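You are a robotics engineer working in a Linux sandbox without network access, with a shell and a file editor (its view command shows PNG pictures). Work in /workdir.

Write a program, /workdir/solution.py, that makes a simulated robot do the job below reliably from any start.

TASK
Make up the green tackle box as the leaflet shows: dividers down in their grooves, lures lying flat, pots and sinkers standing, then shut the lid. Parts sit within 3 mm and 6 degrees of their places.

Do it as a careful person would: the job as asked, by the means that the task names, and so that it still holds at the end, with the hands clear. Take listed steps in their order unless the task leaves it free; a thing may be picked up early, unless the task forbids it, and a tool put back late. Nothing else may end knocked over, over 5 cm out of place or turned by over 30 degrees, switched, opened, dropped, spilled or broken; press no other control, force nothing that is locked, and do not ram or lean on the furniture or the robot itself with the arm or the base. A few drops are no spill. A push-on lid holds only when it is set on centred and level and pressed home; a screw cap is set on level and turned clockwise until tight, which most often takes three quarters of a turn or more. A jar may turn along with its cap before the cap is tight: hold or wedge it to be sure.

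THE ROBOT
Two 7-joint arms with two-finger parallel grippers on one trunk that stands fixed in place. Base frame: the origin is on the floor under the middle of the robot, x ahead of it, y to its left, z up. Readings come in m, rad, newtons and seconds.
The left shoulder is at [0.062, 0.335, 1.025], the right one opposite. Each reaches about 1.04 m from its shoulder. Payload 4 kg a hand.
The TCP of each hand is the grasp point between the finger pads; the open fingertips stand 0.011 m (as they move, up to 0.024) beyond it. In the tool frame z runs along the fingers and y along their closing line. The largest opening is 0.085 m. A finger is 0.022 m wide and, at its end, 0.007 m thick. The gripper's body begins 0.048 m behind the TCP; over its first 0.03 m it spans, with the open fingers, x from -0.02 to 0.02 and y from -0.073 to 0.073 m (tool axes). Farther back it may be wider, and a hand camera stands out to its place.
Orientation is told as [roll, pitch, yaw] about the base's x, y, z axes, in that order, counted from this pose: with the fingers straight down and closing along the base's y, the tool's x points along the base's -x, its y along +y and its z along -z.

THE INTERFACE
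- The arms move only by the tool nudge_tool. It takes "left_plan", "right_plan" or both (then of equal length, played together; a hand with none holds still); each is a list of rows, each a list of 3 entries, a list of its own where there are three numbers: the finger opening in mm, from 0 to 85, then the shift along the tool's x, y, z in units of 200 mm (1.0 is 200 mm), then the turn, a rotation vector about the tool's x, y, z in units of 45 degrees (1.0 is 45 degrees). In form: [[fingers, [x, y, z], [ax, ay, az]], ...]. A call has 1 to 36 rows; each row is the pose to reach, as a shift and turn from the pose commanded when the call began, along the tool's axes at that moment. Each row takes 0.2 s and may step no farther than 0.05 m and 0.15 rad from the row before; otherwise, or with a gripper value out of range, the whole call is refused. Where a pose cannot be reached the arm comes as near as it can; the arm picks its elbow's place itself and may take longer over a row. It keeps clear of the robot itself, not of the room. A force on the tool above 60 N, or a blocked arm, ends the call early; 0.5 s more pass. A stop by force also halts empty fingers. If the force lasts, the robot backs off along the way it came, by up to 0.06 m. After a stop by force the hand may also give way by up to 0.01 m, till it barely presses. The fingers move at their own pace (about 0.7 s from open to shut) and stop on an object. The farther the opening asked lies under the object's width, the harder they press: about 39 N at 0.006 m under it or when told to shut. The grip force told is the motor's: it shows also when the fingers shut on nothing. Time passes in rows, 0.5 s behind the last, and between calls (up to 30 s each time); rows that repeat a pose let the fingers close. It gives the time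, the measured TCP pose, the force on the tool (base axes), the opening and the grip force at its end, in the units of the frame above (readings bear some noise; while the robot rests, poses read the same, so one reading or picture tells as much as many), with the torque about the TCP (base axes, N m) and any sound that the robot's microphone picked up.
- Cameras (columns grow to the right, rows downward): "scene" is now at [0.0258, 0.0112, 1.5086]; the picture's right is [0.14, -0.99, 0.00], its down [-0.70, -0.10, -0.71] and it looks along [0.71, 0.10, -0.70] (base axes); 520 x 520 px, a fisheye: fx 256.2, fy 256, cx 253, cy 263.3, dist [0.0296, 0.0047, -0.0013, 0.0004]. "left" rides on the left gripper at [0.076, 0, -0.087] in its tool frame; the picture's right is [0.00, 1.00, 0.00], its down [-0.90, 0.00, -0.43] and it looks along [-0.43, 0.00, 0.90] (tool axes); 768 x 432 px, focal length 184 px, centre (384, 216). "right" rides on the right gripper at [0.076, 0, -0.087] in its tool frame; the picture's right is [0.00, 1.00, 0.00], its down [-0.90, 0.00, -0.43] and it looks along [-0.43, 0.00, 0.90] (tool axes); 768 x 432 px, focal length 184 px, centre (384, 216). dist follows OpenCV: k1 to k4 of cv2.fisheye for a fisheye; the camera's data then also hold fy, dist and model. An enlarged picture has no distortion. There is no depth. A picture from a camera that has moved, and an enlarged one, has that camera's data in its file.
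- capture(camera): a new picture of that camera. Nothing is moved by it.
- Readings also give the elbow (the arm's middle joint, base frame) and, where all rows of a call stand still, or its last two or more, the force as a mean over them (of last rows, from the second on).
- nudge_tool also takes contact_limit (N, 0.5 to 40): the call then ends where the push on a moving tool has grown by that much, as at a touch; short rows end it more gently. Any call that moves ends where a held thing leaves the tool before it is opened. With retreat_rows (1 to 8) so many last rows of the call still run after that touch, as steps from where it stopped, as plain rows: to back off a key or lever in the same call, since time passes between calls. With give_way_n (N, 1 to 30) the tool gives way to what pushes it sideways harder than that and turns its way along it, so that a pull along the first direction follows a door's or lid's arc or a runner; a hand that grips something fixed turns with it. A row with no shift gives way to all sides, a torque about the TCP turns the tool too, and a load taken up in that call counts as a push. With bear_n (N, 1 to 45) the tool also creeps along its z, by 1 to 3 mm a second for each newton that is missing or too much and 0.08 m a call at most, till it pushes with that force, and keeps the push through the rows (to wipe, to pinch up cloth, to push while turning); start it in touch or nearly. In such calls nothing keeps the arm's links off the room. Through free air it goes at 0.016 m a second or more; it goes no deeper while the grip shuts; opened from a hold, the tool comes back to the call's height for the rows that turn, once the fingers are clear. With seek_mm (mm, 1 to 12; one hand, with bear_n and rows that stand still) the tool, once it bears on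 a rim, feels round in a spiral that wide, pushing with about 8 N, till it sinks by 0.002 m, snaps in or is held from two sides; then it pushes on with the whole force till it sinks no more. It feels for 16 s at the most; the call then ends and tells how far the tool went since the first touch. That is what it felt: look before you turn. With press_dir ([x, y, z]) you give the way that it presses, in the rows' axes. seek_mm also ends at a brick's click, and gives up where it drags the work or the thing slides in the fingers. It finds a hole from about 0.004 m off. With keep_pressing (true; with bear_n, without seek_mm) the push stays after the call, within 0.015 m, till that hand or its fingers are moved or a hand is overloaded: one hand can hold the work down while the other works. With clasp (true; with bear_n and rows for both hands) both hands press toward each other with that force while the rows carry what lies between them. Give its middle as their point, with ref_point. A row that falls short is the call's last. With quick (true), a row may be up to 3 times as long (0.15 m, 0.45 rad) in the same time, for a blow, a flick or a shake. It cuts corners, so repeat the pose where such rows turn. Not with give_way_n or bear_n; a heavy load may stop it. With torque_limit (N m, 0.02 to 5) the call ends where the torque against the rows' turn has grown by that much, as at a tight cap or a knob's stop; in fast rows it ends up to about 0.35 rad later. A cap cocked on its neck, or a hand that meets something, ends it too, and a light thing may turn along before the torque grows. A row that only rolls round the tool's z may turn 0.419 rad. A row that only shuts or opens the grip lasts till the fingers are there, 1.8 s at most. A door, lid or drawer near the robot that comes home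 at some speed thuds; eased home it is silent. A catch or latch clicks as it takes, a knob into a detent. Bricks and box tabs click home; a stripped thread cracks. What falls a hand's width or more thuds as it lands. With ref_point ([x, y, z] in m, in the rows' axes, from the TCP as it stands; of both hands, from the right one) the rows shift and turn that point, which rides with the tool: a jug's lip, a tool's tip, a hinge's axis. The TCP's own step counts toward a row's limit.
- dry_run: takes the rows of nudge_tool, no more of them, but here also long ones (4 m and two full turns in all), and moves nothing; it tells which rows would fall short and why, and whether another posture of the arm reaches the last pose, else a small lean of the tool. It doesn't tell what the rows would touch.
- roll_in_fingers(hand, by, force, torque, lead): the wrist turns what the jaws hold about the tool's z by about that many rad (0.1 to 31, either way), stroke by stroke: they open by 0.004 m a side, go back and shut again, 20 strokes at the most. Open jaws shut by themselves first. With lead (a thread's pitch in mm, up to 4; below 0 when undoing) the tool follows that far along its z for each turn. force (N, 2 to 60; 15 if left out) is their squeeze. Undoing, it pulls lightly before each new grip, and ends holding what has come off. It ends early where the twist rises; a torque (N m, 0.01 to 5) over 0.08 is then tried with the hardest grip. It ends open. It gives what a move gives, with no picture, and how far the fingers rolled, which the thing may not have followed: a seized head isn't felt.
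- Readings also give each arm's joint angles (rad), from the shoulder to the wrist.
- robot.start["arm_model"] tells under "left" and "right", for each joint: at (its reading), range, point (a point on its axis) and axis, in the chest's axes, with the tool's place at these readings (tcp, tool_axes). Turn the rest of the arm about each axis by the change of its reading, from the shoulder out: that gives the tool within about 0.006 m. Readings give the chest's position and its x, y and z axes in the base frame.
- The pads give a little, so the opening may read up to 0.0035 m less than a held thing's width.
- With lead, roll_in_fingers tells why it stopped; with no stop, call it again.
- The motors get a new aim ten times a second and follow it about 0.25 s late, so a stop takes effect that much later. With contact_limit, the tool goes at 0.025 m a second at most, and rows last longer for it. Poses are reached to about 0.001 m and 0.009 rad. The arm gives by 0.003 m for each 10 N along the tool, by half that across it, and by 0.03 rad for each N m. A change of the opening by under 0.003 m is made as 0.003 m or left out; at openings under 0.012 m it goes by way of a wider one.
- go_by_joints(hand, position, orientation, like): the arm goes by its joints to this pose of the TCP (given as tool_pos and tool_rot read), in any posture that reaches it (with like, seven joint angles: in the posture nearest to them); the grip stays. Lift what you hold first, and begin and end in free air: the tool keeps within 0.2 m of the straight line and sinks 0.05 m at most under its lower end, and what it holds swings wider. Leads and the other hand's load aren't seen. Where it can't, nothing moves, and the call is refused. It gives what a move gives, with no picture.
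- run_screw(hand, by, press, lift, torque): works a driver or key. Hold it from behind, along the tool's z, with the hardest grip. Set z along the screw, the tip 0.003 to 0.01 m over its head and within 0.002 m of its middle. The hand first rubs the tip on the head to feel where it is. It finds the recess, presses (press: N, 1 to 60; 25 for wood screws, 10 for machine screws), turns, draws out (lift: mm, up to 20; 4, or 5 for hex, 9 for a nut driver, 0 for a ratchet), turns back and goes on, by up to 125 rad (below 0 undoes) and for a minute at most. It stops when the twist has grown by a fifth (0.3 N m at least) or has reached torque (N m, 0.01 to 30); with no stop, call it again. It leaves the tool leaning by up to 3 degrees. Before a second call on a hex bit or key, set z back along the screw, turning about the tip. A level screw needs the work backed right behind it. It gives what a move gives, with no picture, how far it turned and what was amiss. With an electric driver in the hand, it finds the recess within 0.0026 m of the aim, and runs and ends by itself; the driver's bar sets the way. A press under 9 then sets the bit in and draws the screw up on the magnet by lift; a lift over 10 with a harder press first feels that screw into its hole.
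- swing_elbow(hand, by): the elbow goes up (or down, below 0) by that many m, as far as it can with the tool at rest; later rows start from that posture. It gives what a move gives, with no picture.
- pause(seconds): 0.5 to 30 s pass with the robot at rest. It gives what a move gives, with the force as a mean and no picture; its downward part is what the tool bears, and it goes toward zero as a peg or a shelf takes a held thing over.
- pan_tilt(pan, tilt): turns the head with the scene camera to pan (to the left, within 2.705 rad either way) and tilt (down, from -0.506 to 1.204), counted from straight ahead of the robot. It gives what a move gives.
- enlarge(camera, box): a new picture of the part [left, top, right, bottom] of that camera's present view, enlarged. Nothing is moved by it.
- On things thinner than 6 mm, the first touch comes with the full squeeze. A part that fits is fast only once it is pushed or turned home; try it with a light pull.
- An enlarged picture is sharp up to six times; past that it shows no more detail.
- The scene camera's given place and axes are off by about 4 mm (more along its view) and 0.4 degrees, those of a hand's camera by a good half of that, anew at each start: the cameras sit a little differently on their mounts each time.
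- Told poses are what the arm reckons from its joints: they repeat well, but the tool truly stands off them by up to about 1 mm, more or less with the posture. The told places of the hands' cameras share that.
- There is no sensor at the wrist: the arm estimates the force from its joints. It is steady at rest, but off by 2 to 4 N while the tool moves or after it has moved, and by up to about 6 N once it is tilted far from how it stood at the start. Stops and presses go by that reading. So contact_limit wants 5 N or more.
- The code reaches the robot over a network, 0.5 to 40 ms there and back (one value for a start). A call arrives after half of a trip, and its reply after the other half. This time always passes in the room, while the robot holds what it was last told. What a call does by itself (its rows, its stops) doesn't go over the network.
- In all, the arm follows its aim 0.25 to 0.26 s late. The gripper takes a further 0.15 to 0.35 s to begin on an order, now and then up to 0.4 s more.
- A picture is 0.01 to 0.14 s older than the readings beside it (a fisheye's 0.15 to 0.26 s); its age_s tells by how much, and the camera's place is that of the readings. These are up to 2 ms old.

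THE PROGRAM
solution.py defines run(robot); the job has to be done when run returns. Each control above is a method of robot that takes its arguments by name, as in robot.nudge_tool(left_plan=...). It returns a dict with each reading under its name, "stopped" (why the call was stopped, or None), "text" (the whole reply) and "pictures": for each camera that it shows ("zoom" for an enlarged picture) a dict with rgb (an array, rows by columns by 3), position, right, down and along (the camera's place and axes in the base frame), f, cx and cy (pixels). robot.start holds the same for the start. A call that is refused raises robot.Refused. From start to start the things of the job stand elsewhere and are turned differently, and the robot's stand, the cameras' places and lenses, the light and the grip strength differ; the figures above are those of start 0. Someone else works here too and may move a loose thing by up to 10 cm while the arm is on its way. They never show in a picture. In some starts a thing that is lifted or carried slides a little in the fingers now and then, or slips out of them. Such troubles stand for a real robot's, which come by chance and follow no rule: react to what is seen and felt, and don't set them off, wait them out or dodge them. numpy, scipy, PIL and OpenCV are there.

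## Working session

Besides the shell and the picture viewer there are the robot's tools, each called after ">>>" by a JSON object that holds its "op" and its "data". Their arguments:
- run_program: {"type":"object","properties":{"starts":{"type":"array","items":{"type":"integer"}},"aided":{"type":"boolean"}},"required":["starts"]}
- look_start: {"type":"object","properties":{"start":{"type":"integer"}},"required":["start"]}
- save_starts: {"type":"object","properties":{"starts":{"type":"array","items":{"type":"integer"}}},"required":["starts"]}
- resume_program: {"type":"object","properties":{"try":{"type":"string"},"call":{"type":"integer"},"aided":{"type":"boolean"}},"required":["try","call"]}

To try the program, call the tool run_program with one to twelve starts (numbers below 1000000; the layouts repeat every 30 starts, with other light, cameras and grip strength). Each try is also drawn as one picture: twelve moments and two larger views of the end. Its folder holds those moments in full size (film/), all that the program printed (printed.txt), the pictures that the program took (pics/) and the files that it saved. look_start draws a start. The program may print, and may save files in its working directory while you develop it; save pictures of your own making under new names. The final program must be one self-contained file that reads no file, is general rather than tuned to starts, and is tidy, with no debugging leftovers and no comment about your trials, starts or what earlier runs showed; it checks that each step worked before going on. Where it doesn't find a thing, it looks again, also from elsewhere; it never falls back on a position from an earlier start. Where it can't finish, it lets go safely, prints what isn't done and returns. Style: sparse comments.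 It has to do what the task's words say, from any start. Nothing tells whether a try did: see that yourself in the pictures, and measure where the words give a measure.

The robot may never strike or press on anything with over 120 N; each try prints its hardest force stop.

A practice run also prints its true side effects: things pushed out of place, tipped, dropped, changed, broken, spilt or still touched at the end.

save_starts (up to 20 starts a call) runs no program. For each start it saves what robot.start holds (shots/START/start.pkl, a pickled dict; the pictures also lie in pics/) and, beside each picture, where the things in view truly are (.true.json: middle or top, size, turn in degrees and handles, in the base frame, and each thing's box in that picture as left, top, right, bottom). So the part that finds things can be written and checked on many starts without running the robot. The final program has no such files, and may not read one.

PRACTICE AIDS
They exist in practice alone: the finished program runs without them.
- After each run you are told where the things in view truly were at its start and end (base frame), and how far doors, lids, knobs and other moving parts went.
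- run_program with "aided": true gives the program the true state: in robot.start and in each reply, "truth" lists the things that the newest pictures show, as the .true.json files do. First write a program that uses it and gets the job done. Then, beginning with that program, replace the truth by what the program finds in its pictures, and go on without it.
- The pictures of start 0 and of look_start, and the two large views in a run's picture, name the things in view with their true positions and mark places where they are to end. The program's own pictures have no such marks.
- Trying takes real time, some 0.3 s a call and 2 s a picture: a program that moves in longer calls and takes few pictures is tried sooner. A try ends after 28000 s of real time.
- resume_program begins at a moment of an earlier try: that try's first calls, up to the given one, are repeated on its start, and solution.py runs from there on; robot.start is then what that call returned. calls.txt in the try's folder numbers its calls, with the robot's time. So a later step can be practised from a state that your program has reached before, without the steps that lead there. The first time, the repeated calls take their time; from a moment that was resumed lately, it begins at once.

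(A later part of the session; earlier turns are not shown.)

```bash
cd /workdir; cat runs/027_start2/log.txt; echo ------; cat runs/027_start24/log.txt
```

```text
[10 12s] survey
      stock True missing [] lid 125 whi0.89 ora0.90 gre0.85 red0.87 yel0.82 blu0.84 sin0.85 sin0.84 sin0.83
[19 14s] take divider@[0.462 0.189 0.761] left p0.3 w2.5 o19.5 lean0
      see q0.87 [ 0.1 -0.4] t0
      see q0.86 [ 0.1 -0.1] t0
[35 40s] put left p-0.1 w2.5 o9.0 lean0
      see q0.95 [ 0. -0.] t0
      book 0 [0.7 0.4 0. ] 0.4 q0.95 
[51 58s] take divider@[0.465 0.216 0.761] left p0.3 w2.5 o19.5 lean0
      see q0.89 [-0.3 -0.4] t0
      see q0.87 [ 0.  -0.1] t0
[63 74s] put left p0.2 w2.5 o9.0 lean0
      see q0.94 [-0.8  0.1] t0
      book 1 [-0.1  0.1  0. ] -0.1 q0.94 
[78 90s] take divider@[0.467 0.147 0.761] left p0.8 w2.5 o19.5 lean12
      see q0.93 [-0.4  0. ] t0
      see q0.89 [-0.3  0.2] t0
[95 113s] put left p0.5 w2.5 o9.0 lean12
      see q0.94 [-0.9 -1.2] t0
      book 2 [-0.  -0.7  0. ] -0.2 q0.94 
[110 132s] take divider@[0.464 0.25  0.761] left p0.3 w2.5 o19.5 lean0
      see q0.73 [-0.5 -2.8] t8
      see q0.78 [-0.1 -2.7] t8
[124 149s] put left p0.3 w2.5 o9.0 lean0
   [135 162s] stopped in row 5 (left hand): the force on the tool changed by as much as was asked; the commanded pose now lies on the row's line, as far along as the tool got
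      see q0.95 [-0.9  0.1] t0
      book 3 [0.1 0.7 0. ] 0.2 q0.95 
[140 166s] inspect
      book 0 [0.3 0.7 0.1] 0.4 q0.90 
      book 1 [-0.   0.1 -0. ] -0.2 q0.90 
      book 2 [-0.2 -0.1  0.6] -0.3 q0.90 
      book 3 [0.2 0.6 0.5] -0.0 q0.89 
[149 190s] take divider@[0.462 0.279 0.761] left p0.3 w2.5 o19.5 lean0
      see q0.73 [-0.6 -3. ] t8
      see q0.73 [-0.3 -2.6] t8
[161 210s] put left p-0.1 w2.5 o9.0 lean0
      see q0.95 [-0.6  0.4] t0
      book 4 [0.2 0.  0. ] -0.1 q0.95 
[177 228s] take divider@[0.469 0.105 0.761] left p1.2 w2.5 o19.5 lean25
      see q0.86 [ 1.  -2.1] t8
      see q0.80 [ 1. -2.] t8
[195 251s] put left p0.5 w2.5 o9.0 lean25
      see q0.93 [-1.1 -1.2] t0
      book 5 [0.5 0.4 0. ] 0.6 q0.93 
[212 274s] take orange crank@[0.509 0.381 0.748] left p-0.5 w24 o41 lean0
      see q0.88 [-0.9 -1.5] t3
      see q0.84 [-0.7 -1.4] t3
[223 290s] put left p1.7 w24 o26 lean0
      see q0.81 [-1.3 -1.4] t3
      roll -0.2
      book 6 [-0.5 -0.7  0. ] -0.5 q0.81 
[239 307s] take green minnow@[0.576 0.292 0.748] left p-0.3 w20 o37 lean0
      see q0.87 [-0.  -0.7] t3
      see q0.84 [-0.4 -0.8] t3
[252 325s] put left p1.5 w20 o22 lean0
      see q0.77 [-1.4  0.2] t3
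      roll 1.8
      book 8 [0.1 0.2 0. ] -0.2 q0.77 
[264 339s] make_room  [-1. -0. -0.]
[264 339s] draw_box [-0.044  0.     0.   ]
[278 361s] take white popper@[0.664 0.401 0.748] left p-0.4 w22 o39 lean0
      see q0.94 [-0.7 -0. ] t3
      see q0.89 [-0.7  0. ] t3
[293 387s] put left p1.9 w22 o24 lean0
      see q0.88 [-0.3  0.4] t3
      roll 2.3
      book 7 [-0.1  1.  -0. ] 0.6 q0.88 
[309 402s] take yellow shot pot@[ 0.726 -0.175  0.753] right p-0.2 w28 o45 lean0
      see q0.83 [-0.1 -1. ] t0
      see q0.81 [-0.1 -0.7] t0
[328 427s] put right p2.3 w28 o30 lean0
      see q0.70 [-0.1 -1. ] t0
      book 9 [ 0.4  0.1 -0. ] -0.0 q0.70 
[343 440s] take blue swivel pot@[ 0.596 -0.143  0.753] right p-0.5 w28 o45 lean0
      see q0.83 [ 0.3 -1.2] t0
      see q0.80 [ 0.1 -1.2] t0
[354 456s] put right p4.3 w28 o30 lean0
      see q0.70 [ 0.3 -1.4] t0
      book 10 [-0.1 -0.4 -0. ] -0.0 q0.70 
[369 470s] take red bead pot@[ 0.735 -0.372  0.753] right p-0.4 w28 o45 lean0
      see q0.85 [ 0.1 -0.8] t0
      see q0.80 [ 0.2 -0.7] t0
[384 489s] put right p2.2 w28 o30 lean0
      see q0.74 [ 0.4 -1.2] t0
      book 11 [-0.3  0.4 -0. ] 0.0 q0.74 
[395 503s] take sinker@[ 0.487 -0.184  0.751] left p1.1 w14 o31 lean45
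      see q0.73 [ 0.5 -0.1] t0
      see q0.64 [0.6 0.2] t0
[409 530s] put left p2.9 w14 o18 lean45
      see q0.72 [-0.  -0.5] t0
      book 13 [ 1.   0.1 -0. ] 0.0 q0.72 
[424 543s] take sinker@[ 0.541 -0.197  0.751] right p0.6 w14 o31 lean45
      see q0.68 [-0.5 -2. ] t0
      see q0.60 [-0.5 -1.5] t0
[440 568s] put right p3.0 w14 o18 lean45
      see q0.72 [-0.1 -1.1] t0
      book 14 [ 0.2 -0.7 -0. ] 0.0 q0.72 
[451 578s] make_room  [-1. -0. -0.]
Stopped: the next step is out of reach. Not done: sinker, shutting the lid.
[451 578s] withdraw
END divid 0,-1,z19,t0 | divid 0,-1,z19,t0 | divid -0,-0,z19,t0 | divid -0,0,z19,t0 | divid 0,-0,z19,t0 | divid 0,-0,z19,t0 | minno -2,-1,z12,t3,y1 | poppe -1,0,z12,t3,y0 | crank -0,-0,z12,t3,y0 | shot 1,-1,z17,t0 | swive 1,-1,z17,t0 | bead -0,-0,z17,t0 | sinke 1,-2,z17,t0 | sinke 1,-0,z17,t0 | sinke 53,-360,z13,t0
------
[10 12s] survey
      stock True missing [] lid 125 whi0.95 ora0.89 gre0.87 red0.86 yel0.82 blu0.86 sin0.90 sin0.84 sin0.82
[19 14s] take divider@[0.4   0.368 0.761] left p0.4 w2.5 o19.5 lean0
      see q0.86 [-0.3 -1.1] t0
      see q0.81 [ 0.1 -0.9] t0
[36 40s] put left p0.0 w2.5 o9.0 lean0
      see q0.93 [-0.8  0.1] t0
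      book 0 [ 0.2 -0.  -0. ] 0.4 q0.93 
[51 58s] take divider@[0.402 0.326 0.761] left p0.4 w2.5 o19.5 lean0
      see q0.88 [ 0.5 -1. ] t0
      see q0.84 [ 0.5 -0.8] t0
[65 77s] put left p0.0 w2.5 o9.0 lean0
      see q0.93 [-0.2 -0.8] t0
      book 1 [ 0.1 -0.1 -0. ] -0.1 q0.93 
[81 95s] take divider@[0.401 0.292 0.761] left p0.4 w2.5 o19.5 lean12
      see q0.86 [-0.1 -0.6] t0
      see q0.80 [-0.1 -1. ] t0
[93 112s] put left p0.5 w2.5 o9.0 lean12
      see q0.92 [-1.  -0.2] t0
      book 2 [ 0.1  0.3 -0. ] -0.5 q0.92 
[108 130s] take divider@[0.399 0.258 0.761] right p4.1 w2.5 o6.5 lean40
Looking again: no free way for the arm
[109 133s] survey
      stock True missing [] lid 125 whi0.95 ora0.89 gre0.87 red0.86 yel0.83 blu0.84 sin0.90 sin0.84 sin0.80
[116 134s] take divider@[0.399 0.258 0.761] right p4.1 w2.5 o6.5 lean40
Looking again: no free way for the arm
[116 134s] survey
      stock True missing [] lid 125 whi0.95 ora0.89 gre0.87 red0.86 yel0.83 blu0.85 sin0.90 sin0.85 sin0.81
[123 140s] take divider@[0.399 0.258 0.761] right p4.1 w2.5 o6.5 lean40
Looking again: no free way for the arm
[123 140s] survey
      stock True missing [] lid 125 whi0.95 ora0.89 gre0.87 red0.86 yel0.84 blu0.84 sin0.90 sin0.84 sin0.80
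[130 146s] take divider@[0.399 0.258 0.761] right p4.1 w2.5 o6.5 lean40
Looking again: no free way for the arm
[130 146s] survey
      stock True missing [] lid 125 whi0.95 ora0.89 gre0.87 red0.87 yel0.83 blu0.83 sin0.90 sin0.84 sin0.80
[137 152s] take divider@[0.399 0.258 0.761] right p4.1 w2.5 o6.5 lean40
Looking again: no free way for the arm
[137 152s] survey
      stock True missing [] lid 125 whi0.95 ora0.89 gre0.87 red0.86 yel0.83 blu0.84 sin0.90 sin0.84 sin0.73
[144 158s] take divider@[0.399 0.258 0.761] right p4.1 w2.5 o6.5 lean40
Looking again: no free way for the arm
[144 158s] survey
      stock True missing [] lid 125 whi0.95 ora0.89 gre0.87 red0.87 yel0.83 blu0.84 sin0.90 sin0.84 sin0.80
[151 164s] take divider@[0.399 0.258 0.761] right p4.1 w2.5 o6.5 lean40
Looking again: no free way for the arm
[151 164s] survey
      stock True missing [] lid 125 whi0.95 ora0.89 gre0.87 red0.87 yel0.82 blu0.84 sin0.90 sin0.85 sin0.82
[158 170s] take divider@[0.399 0.258 0.761] right p4.1 w2.5 o6.5 lean40
Looking again: no free way for the arm
[158 170s] survey
      stock True missing [] lid 125 whi0.95 ora0.89 gre0.87 red0.86 yel0.83 blu0.84 sin0.90 sin0.85 sin0.81
[165 175s] take divider@[0.399 0.258 0.761] right p4.1 w2.5 o6.5 lean40
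Looking again: no free way for the arm
[165 175s] survey
      stock True missing [] lid 125 whi0.95 ora0.89 gre0.87 red0.86 yel0.83 blu0.84 sin0.90 sin0.85 sin0.80
[172 181s] take divider@[0.399 0.258 0.761] right p4.1 w2.5 o6.5 lean40
Looking again: no free way for the arm
[172 181s] survey
      stock True missing [] lid 125 whi0.95 ora0.89 gre0.87 red0.86 yel0.83 blu0.84 sin0.90 sin0.84 sin0.81
Stopped: too many tries to pack. Not done: divider, divider, divider, orange crank, white popper, green minnow, yellow shot pot, blue swivel pot, red bead pot, sinker, sinker, sinker, shutting the lid.
[179 186s] withdraw
END divid -0,1,z19,t0 | divid -0,-0,z19,t0 | divid 1,0,z19,t0 | divid -87,144,z21,t0 | divid -79,110,z21,t0 | divid -72,77,z21,t0 | minno 151,315,z8,t3,y12 | poppe -173,387,z8,t3,y51 | crank 118,306,z8,t3,y-70 | shot 52,-495,z13,t0 | swive -25,-152,z13,t0 | bead 211,-127,z13,t0 | sinke 136,-328,z13,t0 | sinke 101,-261,z13,t0 | sinke 175,-228,z13,t0
```

```bash
cd /workdir; cat runs/027_start4/log.txt; echo ------; cat runs/027_start0/log.txt
```

```text
[10 12s] survey
      stock True missing [] lid 127 whi0.95 ora0.79 gre0.87 red0.89 yel0.81 blu0.56 sin0.87 sin0.85 sin0.79
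[19 15s] take divider@[0.361 0.203 0.761] left p0.5 w2.5 o19.5 lean0
      see q0.86 [0.5 0.2] t0
      see q0.86 [0.2 0.2] t0
[33 40s] put left p0.1 w2.5 o9.0 lean0
      see q0.94 [-0.5 -0.4] t0
      book 0 [-0.  -0.3  0. ] 0.1 q0.94 
[46 58s] take divider@[0.373 0.247 0.761] left p0.5 w2.5 o19.5 lean0
      see q0.89 [0.2 0.1] t0
      see q0.86 [0.5 0.3] t0
[67 84s] put left p0.1 w2.5 o9.0 lean0
      see q0.95 [ 0.2 -0.1] t0
      book 1 [-0.2  0.5 -0. ] -0.0 q0.95 
[83 105s] take divider@[0.372 0.315 0.761] left p0.4 w2.5 o19.5 lean12
      see q0.87 [0.2 0.2] t0
      see q0.82 [0.1 0.3] t0
[95 124s] put left p0.6 w2.5 o9.0 lean12
      see q0.95 [-0.4 -0.1] t0
      book 2 [-0.2  0.2  0. ] 0.5 q0.95 
[111 144s] take divider@[0.372 0.349 0.761] left p0.4 w2.5 o19.5 lean12
      see q0.88 [0.  0.1] t0
      see q0.84 [0.1 0.3] t0
[125 164s] put left p0.4 w2.5 o9.0 lean12
      see q0.94 [ 0.2 -0.5] t0
      book 3 [ 0.4 -0.4  0. ] -0.0 q0.94 
[140 178s] take divider@[0.372 0.281 0.761] left p0.4 w2.5 o19.5 lean12
      see q0.87 [0.2 0. ] t0
      see q0.85 [0.2 0.3] t0
[160 198s] put left p0.1 w2.5 o9.0 lean12
      see q0.94 [-0.2  0.1] t0
      book 4 [-0. -0.  0.] -0.1 q0.94 
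[176 213s] take divider@[0.372 0.383 0.761] left p0.5 w2.5 o19.5 lean0
      see q0.90 [-0.1  0.3] t0
      see q0.84 [-0.3  0.1] t0
[188 227s] put left p-0.0 w2.5 o9.0 lean0
      see q0.95 [0.5 0.4] t0
      book 5 [-0.2 -0.5  0. ] 0.4 q0.95 
[204 246s] take white popper@[0.284 0.333 0.748] left p0.4 w22 o39 lean12
      see q0.94 [-0.7 -0.2] t3
      see q0.92 [-0.5  0.2] t3
[219 274s] put left p-0.3 w22 o31 lean12
      see q0.92 [-0.1  0.5] t3
      roll 1.0
[226 295s] take white popper@[0.548 0.28  0.748] left p-0.4 w22 o39 lean0
      see q0.90 [0.  0.3] t3
      see q0.89 [-0.2  0.1] t3
[237 307s] put left p1.4 w22 o24 lean0
      see q0.89 [-0.5  0. ] t3
      roll 0.1
      book 7 [-1.   0.1  0. ] -0.0 q0.89 
[253 326s] take green minnow@[0.424 0.223 0.748] left p3.1 w20 o24 lean12
      see q0.81 [ 0.1 -0.6] t3
      see q0.77 [-0.  -0.8] t3
[267 344s] put left p1.6 w20 o22 lean12
      see q0.79 [-0.2  0.3] t3
      roll 1.6
      book 8 [ 0.1 -0.2  0. ] 0.7 q0.79 
[281 362s] make_room  [-0.996 -0.064 -0.062]
[281 362s] draw_box [-0.022 -0.038  0.   ]
[294 382s] take orange crank@[0.515 0.017 0.748] right p2.9 w24 o41 lean45
      see q0.66 [-3.4  3. ] t3
      see q0.46 [-5.4  4.3] t3
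[312 413s] put right p2.7 w24 o33 lean45
      see q0.63 [-1.7  1.9] t3
      roll 5.1
[323 426s] take orange crank@[0.581 0.035 0.748] left p0.1 w24 o41 lean0
      see q0.85 [-0.4  0. ] t3
      see q0.82 [-0.5 -0.2] t3
[338 445s] put left p1.5 w24 o26 lean0
      see q0.73 [-0.6 -0.2] t3
      roll -0.0
      book 6 [ 0.8  0.8 -0. ] 0.6 q0.73 
[355 462s] take yellow shot pot@[ 0.35  -0.386  0.753] right p-0.2 w28 o45 lean0
      see q0.85 [-0.2  0.2] t0
      see q0.84 [-0.2  0.1] t0
[366 480s] put right p2.3 w28 o30 lean0
   [376 491s] stopped in row 5 (right hand): the force on the tool changed by as much as was asked; the commanded pose now lies on the row's line, as far along as the tool got
      see q0.74 [-0.5 -0.4] t0
      book 9 [ 0.1  0.3 -0. ] -0.0 q0.74 
[381 494s] take blue swivel pot@[0.53  0.145 0.753] left p-0.2 w28 o45 lean0
      see q0.82 [0.1 0.1] t0
Looking again: the blue swivel pot isn't where it was
[389 508s] survey
      stock True missing [] lid 127 red0.85 blu0.61 sin0.86 sin0.85 sin0.81
[396 510s] inspect
      book 0 [ 0.2 -0.6  0.9] 0.1 q0.91 
      book 1 [-0.6  0.2  0.8] 0.0 q0.88 
      book 2 [-0.4 -0.1  0.7] 0.4 q0.89 
      book 3 [ 0.8 -0.4  1.2] 0.1 q0.89 
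      book 4 [0.3 0.2 0.9] 0.1 q0.90 
      book 5 [-0.1 -0.2  0.8] 0.4 q0.89 
      book 7 [-1.   0.2  0. ] -0.0 q0.67 
      book 8 [-0.1 -0.3  0. ] -0.0 q0.70 
      book 6 [ 2.9  0.8 -0. ] 0.2 q0.71 LOOSE
      book 9 [ 0.2  0.2 -0. ] -0.0 q0.76 
[406 537s] clear orange crank@[ 0.33  -0.03   0.752] box[ -9. -29.  12.]
[406 537s] coax orange crank@[ 0.33  -0.03   0.752] box[ -9. -29.  12.] left p0.0 w0 o0 lean0 [-0.002  0.002  0.   ]
      see q0.75 [-0.5 -0.1] t3
   [417 558s] stopped in row 9 (left hand): the force on the tool changed by as much as was asked; the commanded pose now lies on the row's line, as far along as the tool got
[421 562s] inspect
      locate orange crank [ -9. -30.  12.] t0 q0.72 err [ 0. -1. -0.] t3 1.8s
      book 0 [ 0.2 -0.6  1. ] 0.1 q0.91 
      book 1 [-0.6  0.2  0.8] 0.1 q0.89 
      book 2 [-0.4  0.   0.7] 0.4 q0.87 
      book 3 [ 0.7 -0.3  1. ] 0.0 q0.89 
      book 4 [0.4 0.2 1. ] 0.1 q0.90 
      book 5 [-0.1 -0.3  0.9] 0.3 q0.89 
      book 7 [-1.  0.  0.] 0.0 q0.68 
      book 8 [-0.2 -0.3  0. ] 0.1 q0.70 
      book 9 [ 0.2  0.5 -0. ] -0.0 q0.76 
      book 6 [ 2.5 -0.4  0. ] -1.2 q0.72 LOOSE
[430 584s] clear orange crank@[ 0.329 -0.03   0.752] box[ -9. -30.  12.]
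[430 584s] coax orange crank@[ 0.329 -0.03   0.752] box[ -9. -30.  12.] left p0.0 w0 o0 lean0 [-0.     0.003 -0.   ]
      see q0.76 [-0.3  0.5] t3
   [438 603s] stopped in row 9 (left hand): the force on the tool changed by as much as was asked; the commanded pose now lies on the row's line, as far along as the tool got
[442 607s] inspect
      locate orange crank [-10. -29.  12.] t0 q0.65 err [-1. -2.  0.] t3 1.8s
      locate orange crank [-10. -29.  12.] t0 q0.43 err [-0. -1.  0.] t3 2.2s
      book 0 [ 0.1 -0.6  1. ] 0.0 q0.91 
      book 1 [-1.1 -0.2  2. ] -0.0 q0.88 
      book 2 [-1.2 -0.2  2. ] 0.4 q0.88 LOOSE
      book 3 [ 0.6 -0.2  0.6] -0.1 q0.88 
      book 4 [0.3 0.4 1.1] -0.0 q0.89 
      book 5 [-0.3 -0.2  1.3] 0.3 q0.88 
      book 7 [-1.4  0.   0. ] -0.1 q0.65 
      book 8 [-0.4 -0.2  0. ] -0.2 q0.70 
      book 9 [-0.2  0.4 -0. ] -0.0 q0.76 
      book 6 [1.6 0.5 0. ] 1.5 q0.43 
[460 648s] clear divider@[ 0.42  -0.109  0.761] box[95. 29. 21.]
[460 648s] take divider@[ 0.42  -0.109  0.761] box[95. 29. 21.] left p1.4 w2.5 o11.5 lean0
      see q0.93 [-0.9  0.2] t0
      see q0.92 [-0.9  0.1] t0
[472 671s] put left p0.5 w2.5 o9.0 lean0
      see q0.94 [-0.8 -0.4] t0
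      book 2 [0.2 0.7 0. ] -0.1 q0.94 
[483 680s] inspect
      book 0 [ 0.2 -0.6  0.9] 0.0 q0.91 
      book 1 [-0.7  0.1  0.9] 0.0 q0.90 
      book 3 [ 0.6 -0.2  0.9] 0.0 q0.89 
      book 4 [0.3 0.3 1. ] 0.1 q0.90 
      book 5 [-0.2 -0.2  0.8] 0.3 q0.89 
      book 7 [-1.   0.1  0. ] -0.0 q0.69 
      book 8 [ 0.1 -0.3  0. ] 0.0 q0.71 
      book 9 [ 0.3  0.2 -0. ] -0.0 q0.76 
      book 6 [2.6 0.6 0. ] -0.0 q0.71 LOOSE
      book 2 [-0.3  0.1  1.2] 0.1 q0.88 
[492 702s] clear orange crank@[ 0.33  -0.029  0.752] box[ -9. -29.  12.]
[492 702s] take orange crank@[ 0.33  -0.029  0.752] box[ -9. -29.  12.] left p3.6 w24 o28 lean0
      see q0.75 [-0.5  0.1] t3
[496 712s] inspect
      locate orange crank [ -9. -29.  12.] t0 q0.70 err [-0. -1.  0.] t3 1.8s
      locate orange crank [-12. -29.  12.] t0 q0.43 err [-1.  1.  0.] t3 2.3s
      book 0 [ 0.2 -0.5  0.9] 0.1 q0.91 
      book 1 [-0.6  0.2  0.9] 0.1 q0.90 
      book 3 [ 0.7 -0.2  0.8] -0.0 q0.89 
      book 4 [0.3 0.3 0.9] -0.0 q0.90 
      book 5 [-0.1 -0.2  0.9] 0.2 q0.89 
      book 7 [-0.9 -0.1  0. ] -0.1 q0.67 
      book 8 [-0.1 -0.3  0. ] -0.0 q0.71 
      book 9 [ 0.2  0.5 -0. ] -0.0 q0.77 
      book 2 [-0.2  0.5  0.9] 0.1 q0.88 
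      book 6 [-0.1  0.8  0. ] 0.3 q0.43 
[514 754s] take blue swivel pot@[0.497 0.091 0.753] left p0.5 w28 o45 lean40
      see q0.85 [-0.1  0.3] t0
      see q0.73 [-0.2  0.2] t0
[529 777s] put left p2.6 w28 o30 lean40
      see q0.84 [-0.   0.6] t0
      book 10 [0.5 0.1 0. ] 0.0 q0.84 
[547 802s] take red bead pot@[ 0.621 -0.105  0.753] left p0.6 w28 o45 lean40
      see q0.87 [-0.3  0.4] t0
      see q0.78 [-0.2  0.2] t0
[559 829s] put left p2.3 w28 o30 lean40
      see q0.84 [ 0.1 -0.3] t0
      book 11 [-0.1 -0.3 -0. ] -0.0 q0.84 
[575 847s] take sinker@[ 0.528 -0.172  0.751] right p0.9 w14 o31 lean45
      see q0.70 [ 0.5 -0.3] t0
      see q0.62 [ 0.5 -0.2] t0
[586 870s] put right p3.2 w14 o18 lean45
      see q0.69 [-0.   0.2] t0
      book 13 [-1.2  0.2 -0. ] 0.0 q0.69 
[603 893s] take sinker@[ 0.431 -0.383  0.751] left p0.8 w14 o31 lean45
      see q0.72 [-0.5 -0.1] t0
      see q0.65 [-0.7  0. ] t0
[615 913s] put left p3.3 w14 o18 lean45
      see q0.77 [-0.3  0.4] t0
      book 14 [1.6 1.1 0. ] 0.0 q0.77 
[633 941s] make_room  [-1. -0. -0.]
Stopped: the next step is out of reach. Not done: sinker, shutting the lid.
[633 941s] withdraw
END divid -0,0,z19,t0 | divid -0,-0,z19,t0 | divid -0,2,z19,t0 | divid -0,1,z19,t0 | divid -1,1,z19,t0 | divid -1,0,z19,t0 | minno 1,-0,z12,t3,y0 | poppe -1,0,z12,t3,y0 | crank 1,2,z12,t3,y1 | shot -0,0,z17,t0 | swive 1,0,z17,t0 | bead -1,-0,z17,t0 | sinke -2,1,z17,t0 | sinke 1,1,z17,t0 | sinke 183,-12,z13,t0
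------
[10 12s] survey
      stock True missing [] lid 125 whi0.85 ora0.87 gre0.84 red0.88 yel0.80 blu0.80 sin0.82 sin0.81 sin0.79
[19 14s] take divider@[0.483 0.469 0.761] left p0.2 w2.5 o19.5 lean0
      see q0.85 [-0.5 -0.5] t0
      see q0.84 [-0.5 -0.2] t0
[37 42s] put left p0.3 w2.5 o9.0 lean0
      see q0.94 [ 0.4 -0.6] t0
      book 0 [0.2 0.3 0. ] -0.3 q0.94 
[52 63s] inspect
      book 0 [0.3 0.3 0.3] -0.2 q0.91 
[61 82s] take divider@[0.473 0.43  0.761] left p0.3 w2.5 o19.5 lean0
      see q0.88 [-0.3  0.1] t0
      see q0.85 [-0.1  0.2] t0
[74 102s] put left p0.4 w2.5 o9.0 lean0
      see q0.94 [ 0.1 -0.6] t0
      book 1 [0.2 0.6 0. ] -0.3 q0.94 
[86 120s] take divider@[0.468 0.397 0.761] left p0.3 w2.5 o19.5 lean0
      see q0.88 [-0.1 -0.4] t0
      see q0.85 [ 0.1 -0.4] t0
[97 140s] put left p0.9 w2.5 o9.0 lean0
      see q0.92 [ 0.7 -0.7] t0
      book 2 [-0.2 -0.   0. ] -0.1 q0.92 
[112 161s] take divider@[0.463 0.363 0.761] left p0.3 w2.5 o19.5 lean0
      see q0.88 [ 0.1 -0. ] t0
      see q0.86 [ 0.3 -0.4] t0
[126 183s] put left p0.3 w2.5 o9.0 lean0
      see q0.95 [-0.3  0.7] t0
      book 3 [-0.2 -0.2  0. ] -0.2 q0.95 
[138 195s] take divider@[0.458 0.329 0.761] left p0.3 w2.5 o19.5 lean0
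      see q0.88 [-0.4  0.2] t0
      see q0.86 [-0.4  0.1] t0
[149 209s] put left p-0.1 w2.5 o9.0 lean0
      see q0.95 [-0.6  0.3] t0
      book 4 [-0.2  0.4  0. ] -0.1 q0.95 
[164 223s] take divider@[0.454 0.296 0.761] left p0.3 w2.5 o19.5 lean0
      see q0.88 [-0.2 -0.6] t0
      see q0.87 [-0.  -0.5] t0
[175 236s] put left p-0.1 w2.5 o9.0 lean0
   [176 237s] stopped (left hand): the held thing left the tool; the commanded pose is now the measured one
Looking again: stopped (left hand): the held thing left the tool; the commanded pose is now the measured one
[177 238s] survey
      stock True missing ['divider'] lid 125 whi0.83 ora0.86 gre0.84 red0.88 yel0.80 blu0.81 sin0.82 sin0.80 sin0.79
[184 241s] search [0.504 0.263 0.75 ]
      locate divider [ -51. -173.   15.] t0 q0.84 err [-1. -0. -0.] t180 2.0s
[193 270s] take divider@[0.555 0.267 0.755] left p-0.5 w2.5 o19.5 lean0
      see q0.81 [ 0.1 -0.8] t180
      see q0.79 [ 0.5 -0.9] t180
[205 291s] put left p-0.1 w2.5 o9.0 lean0
   [215 299s] stopped in row 2 (left hand): the force on the tool changed by as much as was asked; the commanded pose now lies on the row's line, as far along as the tool got
Looking again: something is in the divider's way
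[218 302s] survey
      stock True missing ['divider'] lid 125 whi0.79 ora0.86 gre0.84 red0.88 yel0.80 blu0.81 sin0.82 sin0.82 sin0.80
[225 305s] set_down
[225 305s] put left p-0.5 w2.5 o11.5 lean0
      see q0.84 [-0.1 -0.5] t180
[236 323s] inspect
      book 0 [0.4 0.4 0.7] -0.2 q0.91 
      book 1 [-0.1  0.6  0.7] -0.3 q0.90 
      book 2 [-0.2  0.2  0.5] -0.1 q0.92 
      book 3 [ 0.  -0.2  0.6] -0.0 q0.92 
      book 4 [-0.1  0.7  0.6] -0.1 q0.91 
[245 348s] take divider@[0.497 0.16  0.755] left p-0.5 w2.5 o19.5 lean0
      see q0.81 [ 0.8 -1.1] t180
      see q0.80 [ 1.  -1.2] t180
[257 368s] put left p-0.1 w2.5 o9.0 lean0
   [267 376s] stopped in row 3 (left hand): the force on the tool changed by as much as was asked; the commanded pose now lies on the row's line, as far along as the tool got
Looking again: something is in the divider's way
[270 379s] survey
      stock True missing ['divider'] lid 125 whi0.79 ora0.86 gre0.84 red0.88 yel0.80 blu0.80 sin0.82 sin0.80 sin0.80
[277 382s] set_down
[277 382s] put left p-0.5 w2.5 o11.5 lean0
   [284 396s] stopped in row 3 (left hand): the force on the tool changed by as much as was asked; the commanded pose now lies on the row's line, as far along as the tool got
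      see q0.80 [ 1.9 -0.8] t180
[288 400s] inspect
      book 0 [0.4 0.5 0.6] -0.2 q0.91 
      book 1 [-0.1  0.7  0.8] -0.4 q0.91 
      book 2 [-0.2 -0.4  0.8] -0.1 q0.89 
      book 3 [-0.1 -0.3  0.4] -0.1 q0.92 
      book 4 [-0.1  0.7  0.4] -0.1 q0.91 
[297 425s] take divider@[0.496 0.16  0.755] left p-0.5 w2.5 o19.5 lean0
      see q0.82 [ 1.4 -0.5] t180
      see q0.81 [ 0.9 -0.5] t180
[315 448s] put left p-0.1 w2.5 o9.0 lean0
   [325 457s] stopped in row 3 (left hand): the force on the tool changed by as much as was asked; the commanded pose now lies on the row's line, as far along as the tool got
Looking again: something is in the divider's way
[328 460s] survey
      stock True missing ['divider'] lid 125 whi0.85 ora0.86 gre0.84 red0.88 yel0.81 blu0.81 sin0.82 sin0.81 sin0.80
[335 463s] set_down
[335 463s] put left p-0.5 w2.5 o11.5 lean0
      see q0.80 [ 1.3 -0.9] t180
[346 481s] inspect
      book 0 [0.3 0.3 0.4] -0.2 q0.91 
      book 1 [0.  0.5 0.4] -0.4 q0.90 
      book 2 [-0.1 -0.4  0.5] -0.1 q0.91 
      book 3 [-0.2  0.   0.2] -0.0 q0.92 
      book 4 [-0.2  0.7  0.4] -0.0 q0.91 
[355 506s] take divider@[0.498 0.159 0.755] left p-0.5 w2.5 o19.5 lean0
      see q0.83 [ 0.2 -0.3] t180
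      see q0.80 [ 0.4 -0.4] t180
[365 524s] put left p-0.1 w2.5 o9.0 lean0
   [374 533s] stopped in row 3 (left hand): the force on the tool changed by as much as was asked; the commanded pose now lies on the row's line, as far along as the tool got
Looking again: something is in the divider's way
[377 535s] survey
      stock True missing ['divider'] lid 125 whi0.84 ora0.86 gre0.84 red0.88 yel0.80 blu0.81 sin0.82 sin0.81 sin0.80
[384 538s] set_down
[384 538s] put left p-0.5 w2.5 o11.5 lean0
   [391 553s] stopped in row 3 (left hand): the force on the tool changed by as much as was asked; the commanded pose now lies on the row's line, as far along as the tool got
      see q0.80 [ 1.4 -0.7] t180
[395 556s] inspect
      book 0 [ 0.4 -0.   0.7] -0.2 q0.91 
      book 1 [-0.   0.3  0.4] -0.3 q0.90 
      book 2 [-0.2 -0.5  0.5] -0.1 q0.90 
      book 3 [0.  0.1 0.5] -0.0 q0.92 
      book 4 [-0.1  0.8  0.6] -0.1 q0.91 
[404 581s] take divider@[0.497 0.159 0.755] left p-0.5 w2.5 o19.5 lean0
      see q0.82 [ 1.1 -0.5] t180
      see q0.80 [ 1.9 -0.9] t180
[417 601s] put left p-0.1 w2.5 o9.0 lean0
   [423 608s] stopped in row 3 (left hand): the force on the tool changed by as much as was asked; the commanded pose now lies on the row's line, as far along as the tool got
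Looking again: something is in the divider's way
[426 610s] survey
      stock True missing ['divider'] lid 125 whi0.79 ora0.86 gre0.84 red0.88 yel0.80 blu0.81 sin0.81 sin0.81 sin0.80
[433 613s] set_down
[433 613s] put left p-0.5 w2.5 o11.5 lean0
   [438 626s] stopped in row 3 (left hand): the force on the tool changed by as much as was asked; the commanded pose now lies on the row's line, as far along as the tool got
      see q0.83 [ 1.2 -1.1] t179
[442 630s] inspect
      book 0 [ 0.4 -0.   0.2] -0.2 q0.91 
      book 1 [-0.   0.7  0.5] -0.4 q0.90 
      book 2 [-0.2 -0.4  0.6] -0.0 q0.91 
      book 3 [-0.1  0.   0.3] -0.1 q0.92 
      book 4 [-0.2  0.1  0.3] -0.1 q0.90 
[451 655s] take divider@[0.495 0.16  0.755] left p-0.5 w2.5 o19.5 lean0
      see q0.80 [ 1.4 -1.3] t179
      see q0.78 [ 2.  -1.5] t179
[462 674s] put left p-0.1 w2.5 o9.0 lean0
   [472 683s] stopped in row 3 (left hand): the force on the tool changed by as much as was asked; the commanded pose now lies on the row's line, as far along as the tool got
Looking again: something is in the divider's way
[475 686s] survey
      stock True missing ['divider'] lid 125 whi0.85 ora0.86 gre0.84 red0.88 yel0.81 blu0.81 sin0.82 sin0.80 sin0.79
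[482 689s] set_down
[482 689s] put left p-0.5 w2.5 o11.5 lean0
   [485 700s] stopped in row 3 (left hand): the force on the tool changed by as much as was asked; the commanded pose now lies on the row's line, as far along as the tool got
      see q0.83 [ 0.1 -0.9] t180
[489 703s] inspect
      book 0 [0.4 0.3 0.7] -0.2 q0.91 
      book 1 [-0.3  1.3  1.5] -0.4 q0.89 
      book 2 [-0.2 -0.6  0.7] -0.1 q0.91 
      book 3 [0.  0.1 0.6] -0.1 q0.91 
      book 4 [-0.1  0.7  0.7] -0.1 q0.91 
[498 728s] take divider@[0.495 0.16  0.755] left p-0.5 w2.5 o19.5 lean0
      see q0.81 [ 0.6 -1.2] t180
      see q0.80 [ 1.2 -1.6] t180
[514 751s] put left p-0.1 w2.5 o9.0 lean0
   [524 760s] stopped in row 3 (left hand): the force on the tool changed by as much as was asked; the commanded pose now lies on the row's line, as far along as the tool got
Looking again: something is in the divider's way
[527 763s] survey
      stock True missing ['divider'] lid 125 whi0.85 ora0.87 gre0.84 red0.88 yel0.80 blu0.80 sin0.81 sin0.80 sin0.79
[534 766s] set_down
[534 766s] put left p-0.5 w2.5 o11.5 lean0
   [541 779s] stopped in row 3 (left hand): the force on the tool changed by as much as was asked; the commanded pose now lies on the row's line, as far along as the tool got
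      see q0.80 [ 0.8 -0.1] t180
[545 783s] inspect
      book 0 [0.4 0.4 1. ] -0.1 q0.91 
      book 1 [-0.5  0.   2. ] -0.4 q0.90 
      book 2 [-0.5 -0.4  1.1] -0.0 q0.91 
      book 3 [ 0.1 -0.   0.5] -0.1 q0.92 
      book 4 [-0.   0.8  0.8] -0.2 q0.91 
[554 808s] take divider@[0.495 0.161 0.755] left p-0.5 w2.5 o19.5 lean0
      see q0.82 [ 1.5 -0.6] t180
      see q0.79 [ 1.  -0.3] t180
[566 828s] put left p-0.1 w2.5 o9.0 lean0
   [576 836s] stopped in row 3 (left hand): the force on the tool changed by as much as was asked; the commanded pose now lies on the row's line, as far along as the tool got
Looking again: something is in the divider's way
[579 839s] survey
      stock True missing ['divider'] lid 125 whi0.85 ora0.87 gre0.84 red0.88 yel0.81 blu0.80 sin0.81 sin0.80 sin0.80
[586 842s] set_down
[586 842s] put left p-0.5 w2.5 o11.5 lean0
   [593 856s] stopped in row 3 (left hand): the force on the tool changed by as much as was asked; the commanded pose now lies on the row's line, as far along as the tool got
      see q0.82 [ 0.7 -0.5] t180
[597 860s] inspect
      book 0 [0.4 0.4 0.5] -0.2 q0.91 
      book 1 [-0.2  1.2  1.3] -0.4 q0.90 
      book 2 [-0.5  0.2  1.4] -0.1 q0.91 
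      book 3 [-0.1  0.1  0.3] -0.0 q0.92 
      book 4 [-0.1  0.8  0.6] -0.1 q0.91 
[606 884s] take divider@[0.497 0.161 0.755] left p-0.5 w2.5 o19.5 lean0
      see q0.83 [ 0.6 -0.4] t180
      see q0.81 [ 0.4 -0.4] t180
[620 905s] put left p-0.1 w2.5 o9.0 lean0
   [630 914s] stopped in row 2 (left hand): the force on the tool changed by as much as was asked; the commanded pose now lies on the row's line, as far along as the tool got
Looking again: something is in the divider's way
[633 917s] survey
      stock True missing ['divider'] lid 125 whi0.85 ora0.86 gre0.84 red0.88 yel0.79 blu0.81 sin0.82 sin0.81 sin0.79
[640 920s] set_down
[640 920s] put left p-0.5 w2.5 o11.5 lean0
   [646 934s] stopped in row 3 (left hand): the force on the tool changed by as much as was asked; the commanded pose now lies on the row's line, as far along as the tool got
      see q0.82 [ 1.6 -0.7] t180
[650 937s] inspect
      book 0 [0.3 0.3 0.5] -0.2 q0.91 
      book 1 [-0.1  0.7  0.8] -0.4 q0.90 
      book 2 [-0.4  0.4  1.3] -0.0 q0.91 
      book 3 [-0.1  0.1  0.4] -0.1 q0.91 
      book 4 [-0.2  0.7  0.5] -0.1 q0.91 
Stopped: too many tries to pack. Not done: divider, orange crank, white popper, green minnow, yellow shot pot, blue swivel pot, red bead pot, sinker, sinker, sinker, shutting the lid.
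[659 961s] withdraw
END divid 0,-0,z19,t0 | divid 1,0,z19,t0 | divid 0,-0,z19,t0 | divid -1,-0,z19,t0 | divid -0,0,z19,t0 | divid 46,-124,z15,t180 | minno -53,-224,z8,t3,y-66 | poppe -324,-262,z8,t3,y86 | crank -264,-171,z8,t3,y-83 | shot 281,264,z13,t0 | swive 172,202,z13,t0 | bead 333,124,z13,t0 | sinke 48,-155,z13,t0 | sinke 144,-86,z13,t0 | sinke 86,29,z13,t0
```

```bash
cd /workdir; grep -v "^      book\|^      see q\|^      stock" runs/027_start1/log.txt | cut -c1-150 | head -170
```

```text
[10 13s] survey
[19 15s] take divider@[0.456 0.298 0.761] left p0.3 w2.5 o19.5 lean0
[40 44s] put left p0.3 w2.5 o9.0 lean0
[55 65s] take divider@[0.442 0.325 0.761] left p0.4 w2.5 o19.5 lean0
[66 85s] put left p0.2 w2.5 o9.0 lean0
[81 105s] take divider@[0.431 0.358 0.761] left p0.4 w2.5 o19.5 lean0
[95 127s] put left p0.7 w2.5 o9.0 lean0
[109 146s] take divider@[0.421 0.39  0.761] left p0.4 w2.5 o19.5 lean0
[120 164s] put left p0.3 w2.5 o9.0 lean0
[135 178s] take divider@[0.401 0.455 0.761] left p0.4 w2.5 o19.5 lean0
[147 191s] put left p-0.1 w2.5 o9.0 lean0
[160 203s] take divider@[0.411 0.423 0.761] left p0.4 w2.5 o19.5 lean0
[177 219s] put left p-0.1 w2.5 o9.0 lean0
[189 231s] take orange crank@[0.61  0.483 0.748] left p-0.4 w24 o41 lean0
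[200 247s] put left p1.5 w24 o26 lean0
      roll -6.2
[215 261s] take white popper@[0.63  0.281 0.748] left p-0.4 w22 o39 lean0
[229 276s] put left p1.5 w22 o24 lean0
      roll -0.1
[244 289s] take green minnow@[0.446 0.175 0.748] left p-0.4 w20 o37 lean0
[259 306s] put left p1.5 w20 o22 lean0
      roll -0.5
[274 321s] take yellow shot pot@[ 0.77  -0.026  0.753] right p2.2 w28 o45 lean40
[285 346s] put right p2.6 w28 o30 lean40
[297 358s] take blue swivel pot@[ 0.632 -0.317  0.753] right p-0.5 w28 o45 lean0
[310 377s] put right p2.4 w28 o30 lean0
[326 394s] take sinker@[0.444 0.091 0.751] right p0.8 w14 o31 lean45
[344 419s] put right p3.1 w14 o18 lean45
[360 441s] take sinker@[ 0.626 -0.26   0.751] left p0.8 w14 o31 lean45
[379 464s] put left p2.9 w14 o18 lean45
[392 476s] take sinker@[ 0.631 -0.071  0.751] right p1.1 w14 o31 lean45
[407 496s] put right p2.9 w14 o18 lean45
[422 509s] make_room  [-0.993  0.043 -0.114]
[422 509s] draw_box [-0.075  0.     0.   ]
[438 561s] take red bead pot@[0.703 0.082 0.753] left p4.0 w28 o45 lean40
[442 572s] take red bead pot@[0.698 0.078 0.753] left p3.5 w27.5 o44.5 lean45
[454 593s] put left p0.8 w27.5 o36.5 lean45
[467 620s] take red bead pot@[ 0.513 -0.161  0.753] right p-0.5 w28 o45 lean0
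[479 644s] put right p2.7 w28 o30 lean0
[493 656s] draw_box [ 0.075 -0.    -0.   ]
[509 676s] check
[509 676s] inspect
[519 701s] clear white popper@[0.559 0.014 0.753] box[ 72. -32.  12.]
[519 701s] coax white popper@[0.559 0.014 0.753] box[ 72. -32.  12.] right p0.0 w0 o0 lean0 [ 0.006 -0.     0.   ]
   [526 720s] stopped in row 9 (right hand): the force on the tool changed by as much as was asked; the commanded pose now lies on the row's line, as 
[530 724s] inspect
      locate white popper [ 72. -33.  12.] t0 q0.81 err [0. 0. 0.] t25 3.1s
[539 746s] clear white popper@[0.559 0.013 0.752] box[ 72. -33.  12.]
[539 746s] coax white popper@[0.559 0.013 0.752] box[ 72. -33.  12.] right p0.0 w0 o0 lean0 [ 0.006 -0.     0.   ]
   [546 765s] stopped in row 9 (right hand): the force on the tool changed by as much as was asked; the commanded pose now lies on the row's line, as 
[550 770s] inspect
      locate white popper [ 72. -33.  12.] t0 q0.83 err [0. 0. 0.] t25 3.4s
[559 791s] clear white popper@[0.559 0.013 0.752] box[ 72. -33.  12.]
[559 791s] coax white popper@[0.559 0.013 0.752] box[ 72. -33.  12.] right p0.0 w0 o0 lean0 [ 0.006 -0.     0.   ]
   [566 811s] stopped in row 9 (right hand): the force on the tool changed by as much as was asked; the commanded pose now lies on the row's line, as 
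[570 815s] inspect
      locate white popper [ 72. -33.  12.] t0 q0.82 err [0. 0. 0.] t25 3.2s
[579 838s] clear white popper@[0.559 0.013 0.752] box[ 72. -33.  12.]
[579 838s] coax white popper@[0.559 0.013 0.752] box[ 72. -33.  12.] right p0.0 w0 o0 lean0 [ 0.006 -0.     0.   ]
   [586 858s] stopped in row 9 (right hand): the force on the tool changed by as much as was asked; the commanded pose now lies on the row's line, as 
[590 862s] inspect
      locate white popper [ 72. -33.  12.] t0 q0.81 err [0. 1. 1.] t25 3.2s
[599 884s] clear white popper@[0.559 0.014 0.753] box[ 72. -33.  12.]
[599 884s] coax white popper@[0.559 0.014 0.753] box[ 72. -33.  12.] right p0.1 w0 o0 lean0 [ 0.007 -0.     0.   ]
   [606 903s] stopped in row 9 (right hand): the force on the tool changed by as much as was asked; the commanded pose now lies on the row's line, as 
[610 908s] inspect
      locate white popper [ 72. -33.  12.] t0 q0.82 err [0. 1. 0.] t25 3.3s
[619 929s] clear white popper@[0.559 0.014 0.752] box[ 72. -33.  12.]
[619 929s] take divider@[0.561 0.062 0.759] box[ 24. -29.  19.] left p1.8 w2.5 o19.5 lean0
[629 955s] put left p-0.5 w2.5 o11.5 lean0
[640 967s] inspect
      locate white popper [ 72. -33.  12.] t0 q0.81 err [ 0. -0.  0.] t25 3.0s
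[649 991s] clear white popper@[0.559 0.013 0.752] box[ 72. -33.  12.]
[649 991s] coax white popper@[0.559 0.013 0.752] box[ 72. -33.  12.] right p0.0 w0 o0 lean0 [ 0.006  0.001 -0.   ]
   [656 1010s] stopped in row 9 (right hand): the force on the tool changed by as much as was asked; the commanded pose now lies on the row's line, as
[660 1015s] inspect
      locate white popper [ 72. -33.  12.] t0 q0.80 err [ 0. -0.  0.] t25 2.4s
[669 1036s] clear white popper@[0.559 0.013 0.752] box[ 72. -33.  12.]
[669 1036s] coax white popper@[0.559 0.013 0.752] box[ 72. -33.  12.] right p0.1 w0 o0 lean0 [ 0.007  0.001 -0.   ]
   [678 1055s] stopped in row 9 (right hand): the force on the tool changed by as much as was asked; the commanded pose now lies on the row's line, as
[682 1059s] inspect
      locate white popper [ 72. -33.  12.] t0 q0.82 err [ 0. -0.  0.] t25 2.6s
[691 1081s] clear white popper@[0.559 0.013 0.752] box[ 72. -33.  12.]
[691 1081s] coax white popper@[0.559 0.013 0.752] box[ 72. -33.  12.] right p0.1 w0 o0 lean0 [ 0.006  0.001 -0.   ]
   [698 1098s] stopped in row 9 (right hand): the force on the tool changed by as much as was asked; the commanded pose now lies on the row's line, as
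[702 1103s] inspect
      locate white popper [ 72. -33.  12.] t0 q0.81 err [ 0. -0.  0.] t25 2.5s
[711 1124s] clear white popper@[0.559 0.013 0.752] box[ 72. -33.  12.]
[711 1124s] coax white popper@[0.559 0.013 0.752] box[ 72. -33.  12.] right p0.1 w0 o0 lean0 [ 0.006  0.001 -0.   ]
   [721 1144s] stopped in row 9 (right hand): the force on the tool changed by as much as was asked; the commanded pose now lies on the row's line, as
[725 1148s] inspect
      locate white popper [ 72. -33.  12.] t0 q0.82 err [0. 0. 0.] t25 2.8s
[734 1170s] clear white popper@[0.559 0.013 0.752] box[ 72. -33.  12.]
[734 1170s] coax white popper@[0.559 0.013 0.752] box[ 72. -33.  12.] right p0.1 w0 o0 lean0 [ 0.006  0.001 -0.   ]
   [741 1188s] stopped in row 9 (right hand): the force on the tool changed by as much as was asked; the commanded pose now lies on the row's line, as
[745 1192s] inspect
      locate white popper [ 72. -33.  12.] t0 q0.80 err [ 0. -0.  0.] t25 2.2s
[754 1214s] clear white popper@[0.559 0.013 0.752] box[ 72. -33.  12.]
[754 1214s] take divider@[ 0.622 -0.007  0.76 ] box[96. 29. 20.] right p1.4 w2.5 o11.5 lean0
   [769 1238s] stops so far: 1, the hardest at 60 N | stopped in row 1 (right hand): the force on the tool passed its limit at 60 N (the readings are 
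Looking again: stopped in row 1 (right hand): the force on the tool passed its limit at 60 N (the readings are from after the stop); the commanded pos
   [770 1238s] stops so far: 1, the hardest at 60 N | stopped in row 2 (right hand): the held thing left the tool; the commanded pose is now the measu
Looking again: stopped in row 2 (right hand): the held thing left the tool; the commanded pose is now the measured one
[770 1238s] survey
   [771 1242s] stops so far: 1, the hardest at 60 N
[777 1242s] inspect
   [778 1244s] stops so far: 1, the hardest at 60 N
   [779 1247s] stops so far: 1, the hardest at 60 N
   [781 1252s] stops so far: 1, the hardest at 60 N
   [783 1258s] stops so far: 1, the hardest at 60 N
   [785 1263s] stops so far: 1, the hardest at 60 N
      locate divider [95. 30. 19.] t0 q0.91 err [ 0. -0. -0.] t0 4.0s
      locate white popper [ 72. -33.  12.] t0 q0.80 err [ 0. -0.  0.] t25 2.2s
      locate white popper [ 72. -33.  12.] t0 q0.80 err [ 0. -0.  0.] t25 2.3s
[786 1263s] clear white popper@[0.558 0.015 0.752] box[ 72. -33.  12.]
[786 1263s] take green minnow@[0.609 0.16  0.752] box[-70.  25.  12.] left p3.0 w20 o24 lean0
   [787 1280s] stops so far: 1, the hardest at 60 N
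   [788 1281s] stops so far: 1, the hardest at 60 N
   [790 1284s] stops so far: 1, the hardest at 60 N
   [792 1284s] stops so far: 1, the hardest at 60 N
   [793 1286s] stops so far: 1, the hardest at 60 N
   [794 1287s] stops so far: 1, the hardest at 60 N
   [795 1288s] stops so far: 1, the hardest at 60 N
   [796 1290s] stops so far: 1, the hardest at 60 N
[796 1290s] put left p-0.3 w20 o29 lean0
   [797 1298s] stops so far: 1, the hardest at 60 N
   [798 1300s] stops so far: 1, the hardest at 60 N
   [799 1301s] stops so far: 1, the hardest at 60 N
   [800 1302s] stops so far: 1, the hardest at 60 N
   [801 1302s] stops so far: 1, the hardest at 60 N
   [802 1303s] stops so far: 1, the hardest at 60 N
   [803 1304s] stops so far: 1, the hardest at 60 N
   [804 1306s] stops so far: 1, the hardest at 60 N
   [805 1307s] stops so far: 1, the hardest at 60 N
   [806 1308s] stops so far: 1, the hardest at 60 N
      roll -28.0
[807 1308s] inspect
   [808 1311s] stops so far: 1, the hardest at 60 N
   [809 1312s] stops so far: 1, the hardest at 60 N
   [811 1317s] stops so far: 1, the hardest at 60 N
   [813 1322s] stops so far: 1, the hardest at 60 N
   [815 1328s] stops so far: 1, the hardest at 60 N
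      locate white popper [ 72. -32.  12.] t0 q0.81 err [ 1. -0.  0.] t25 2.5s
[816 1328s] flatten green minnow@[ 0.482 -0.163  0.748]
   [817 1335s] stops so far: 1, the hardest at 60 N
   [818 1337s] stops so far: 1, the hardest at 60 N
   [820 1340s] stops so far: 1, the hardest at 60 N
      roll -28.0
   [822 1341s] stops so far: 1, the hardest at 60 N
   [823 1342s] stops so far: 1, the hardest at 60 N | stopped in row 5 (left hand): the force on the tool changed by as much as was asked; the command
   [824 1343s] stops so far: 1, the hardest at 60 N
   [825 1344s] stops so far: 1, the hardest at 60 N
      roll 5.2
   [827 1345s] stops so far: 1, the hardest at 60 N
      roll -18.4
   [829 1346s] stops so far: 1, the hardest at 60 N
      roll -12.0
   [831 1348s] stops so far: 1, the hardest at 60 N
   [832 1349s] stops so far: 1, the hardest at 60 N
      roll -15.8
   [834 1350s] stops so far: 1, the hardest at 60 N
   [835 1350s] stops so far: 1, the hardest at 60 N
   [836 1352s] stops so far: 1, the hardest at 60 N | stopped in row 5 (left hand): the force on the tool changed by as much as was asked; the command
   [837 1353s] stops so far: 1, the hardest at 60 N
   [838 1354s] stops so far: 1, the hardest at 60 N
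      roll -6.4
   [840 1355s] stops so far: 1, the hardest at 60 N
      roll -4.3
   [842 1356s] stops so far: 1, the hardest at 60 N
      roll -6.2
```

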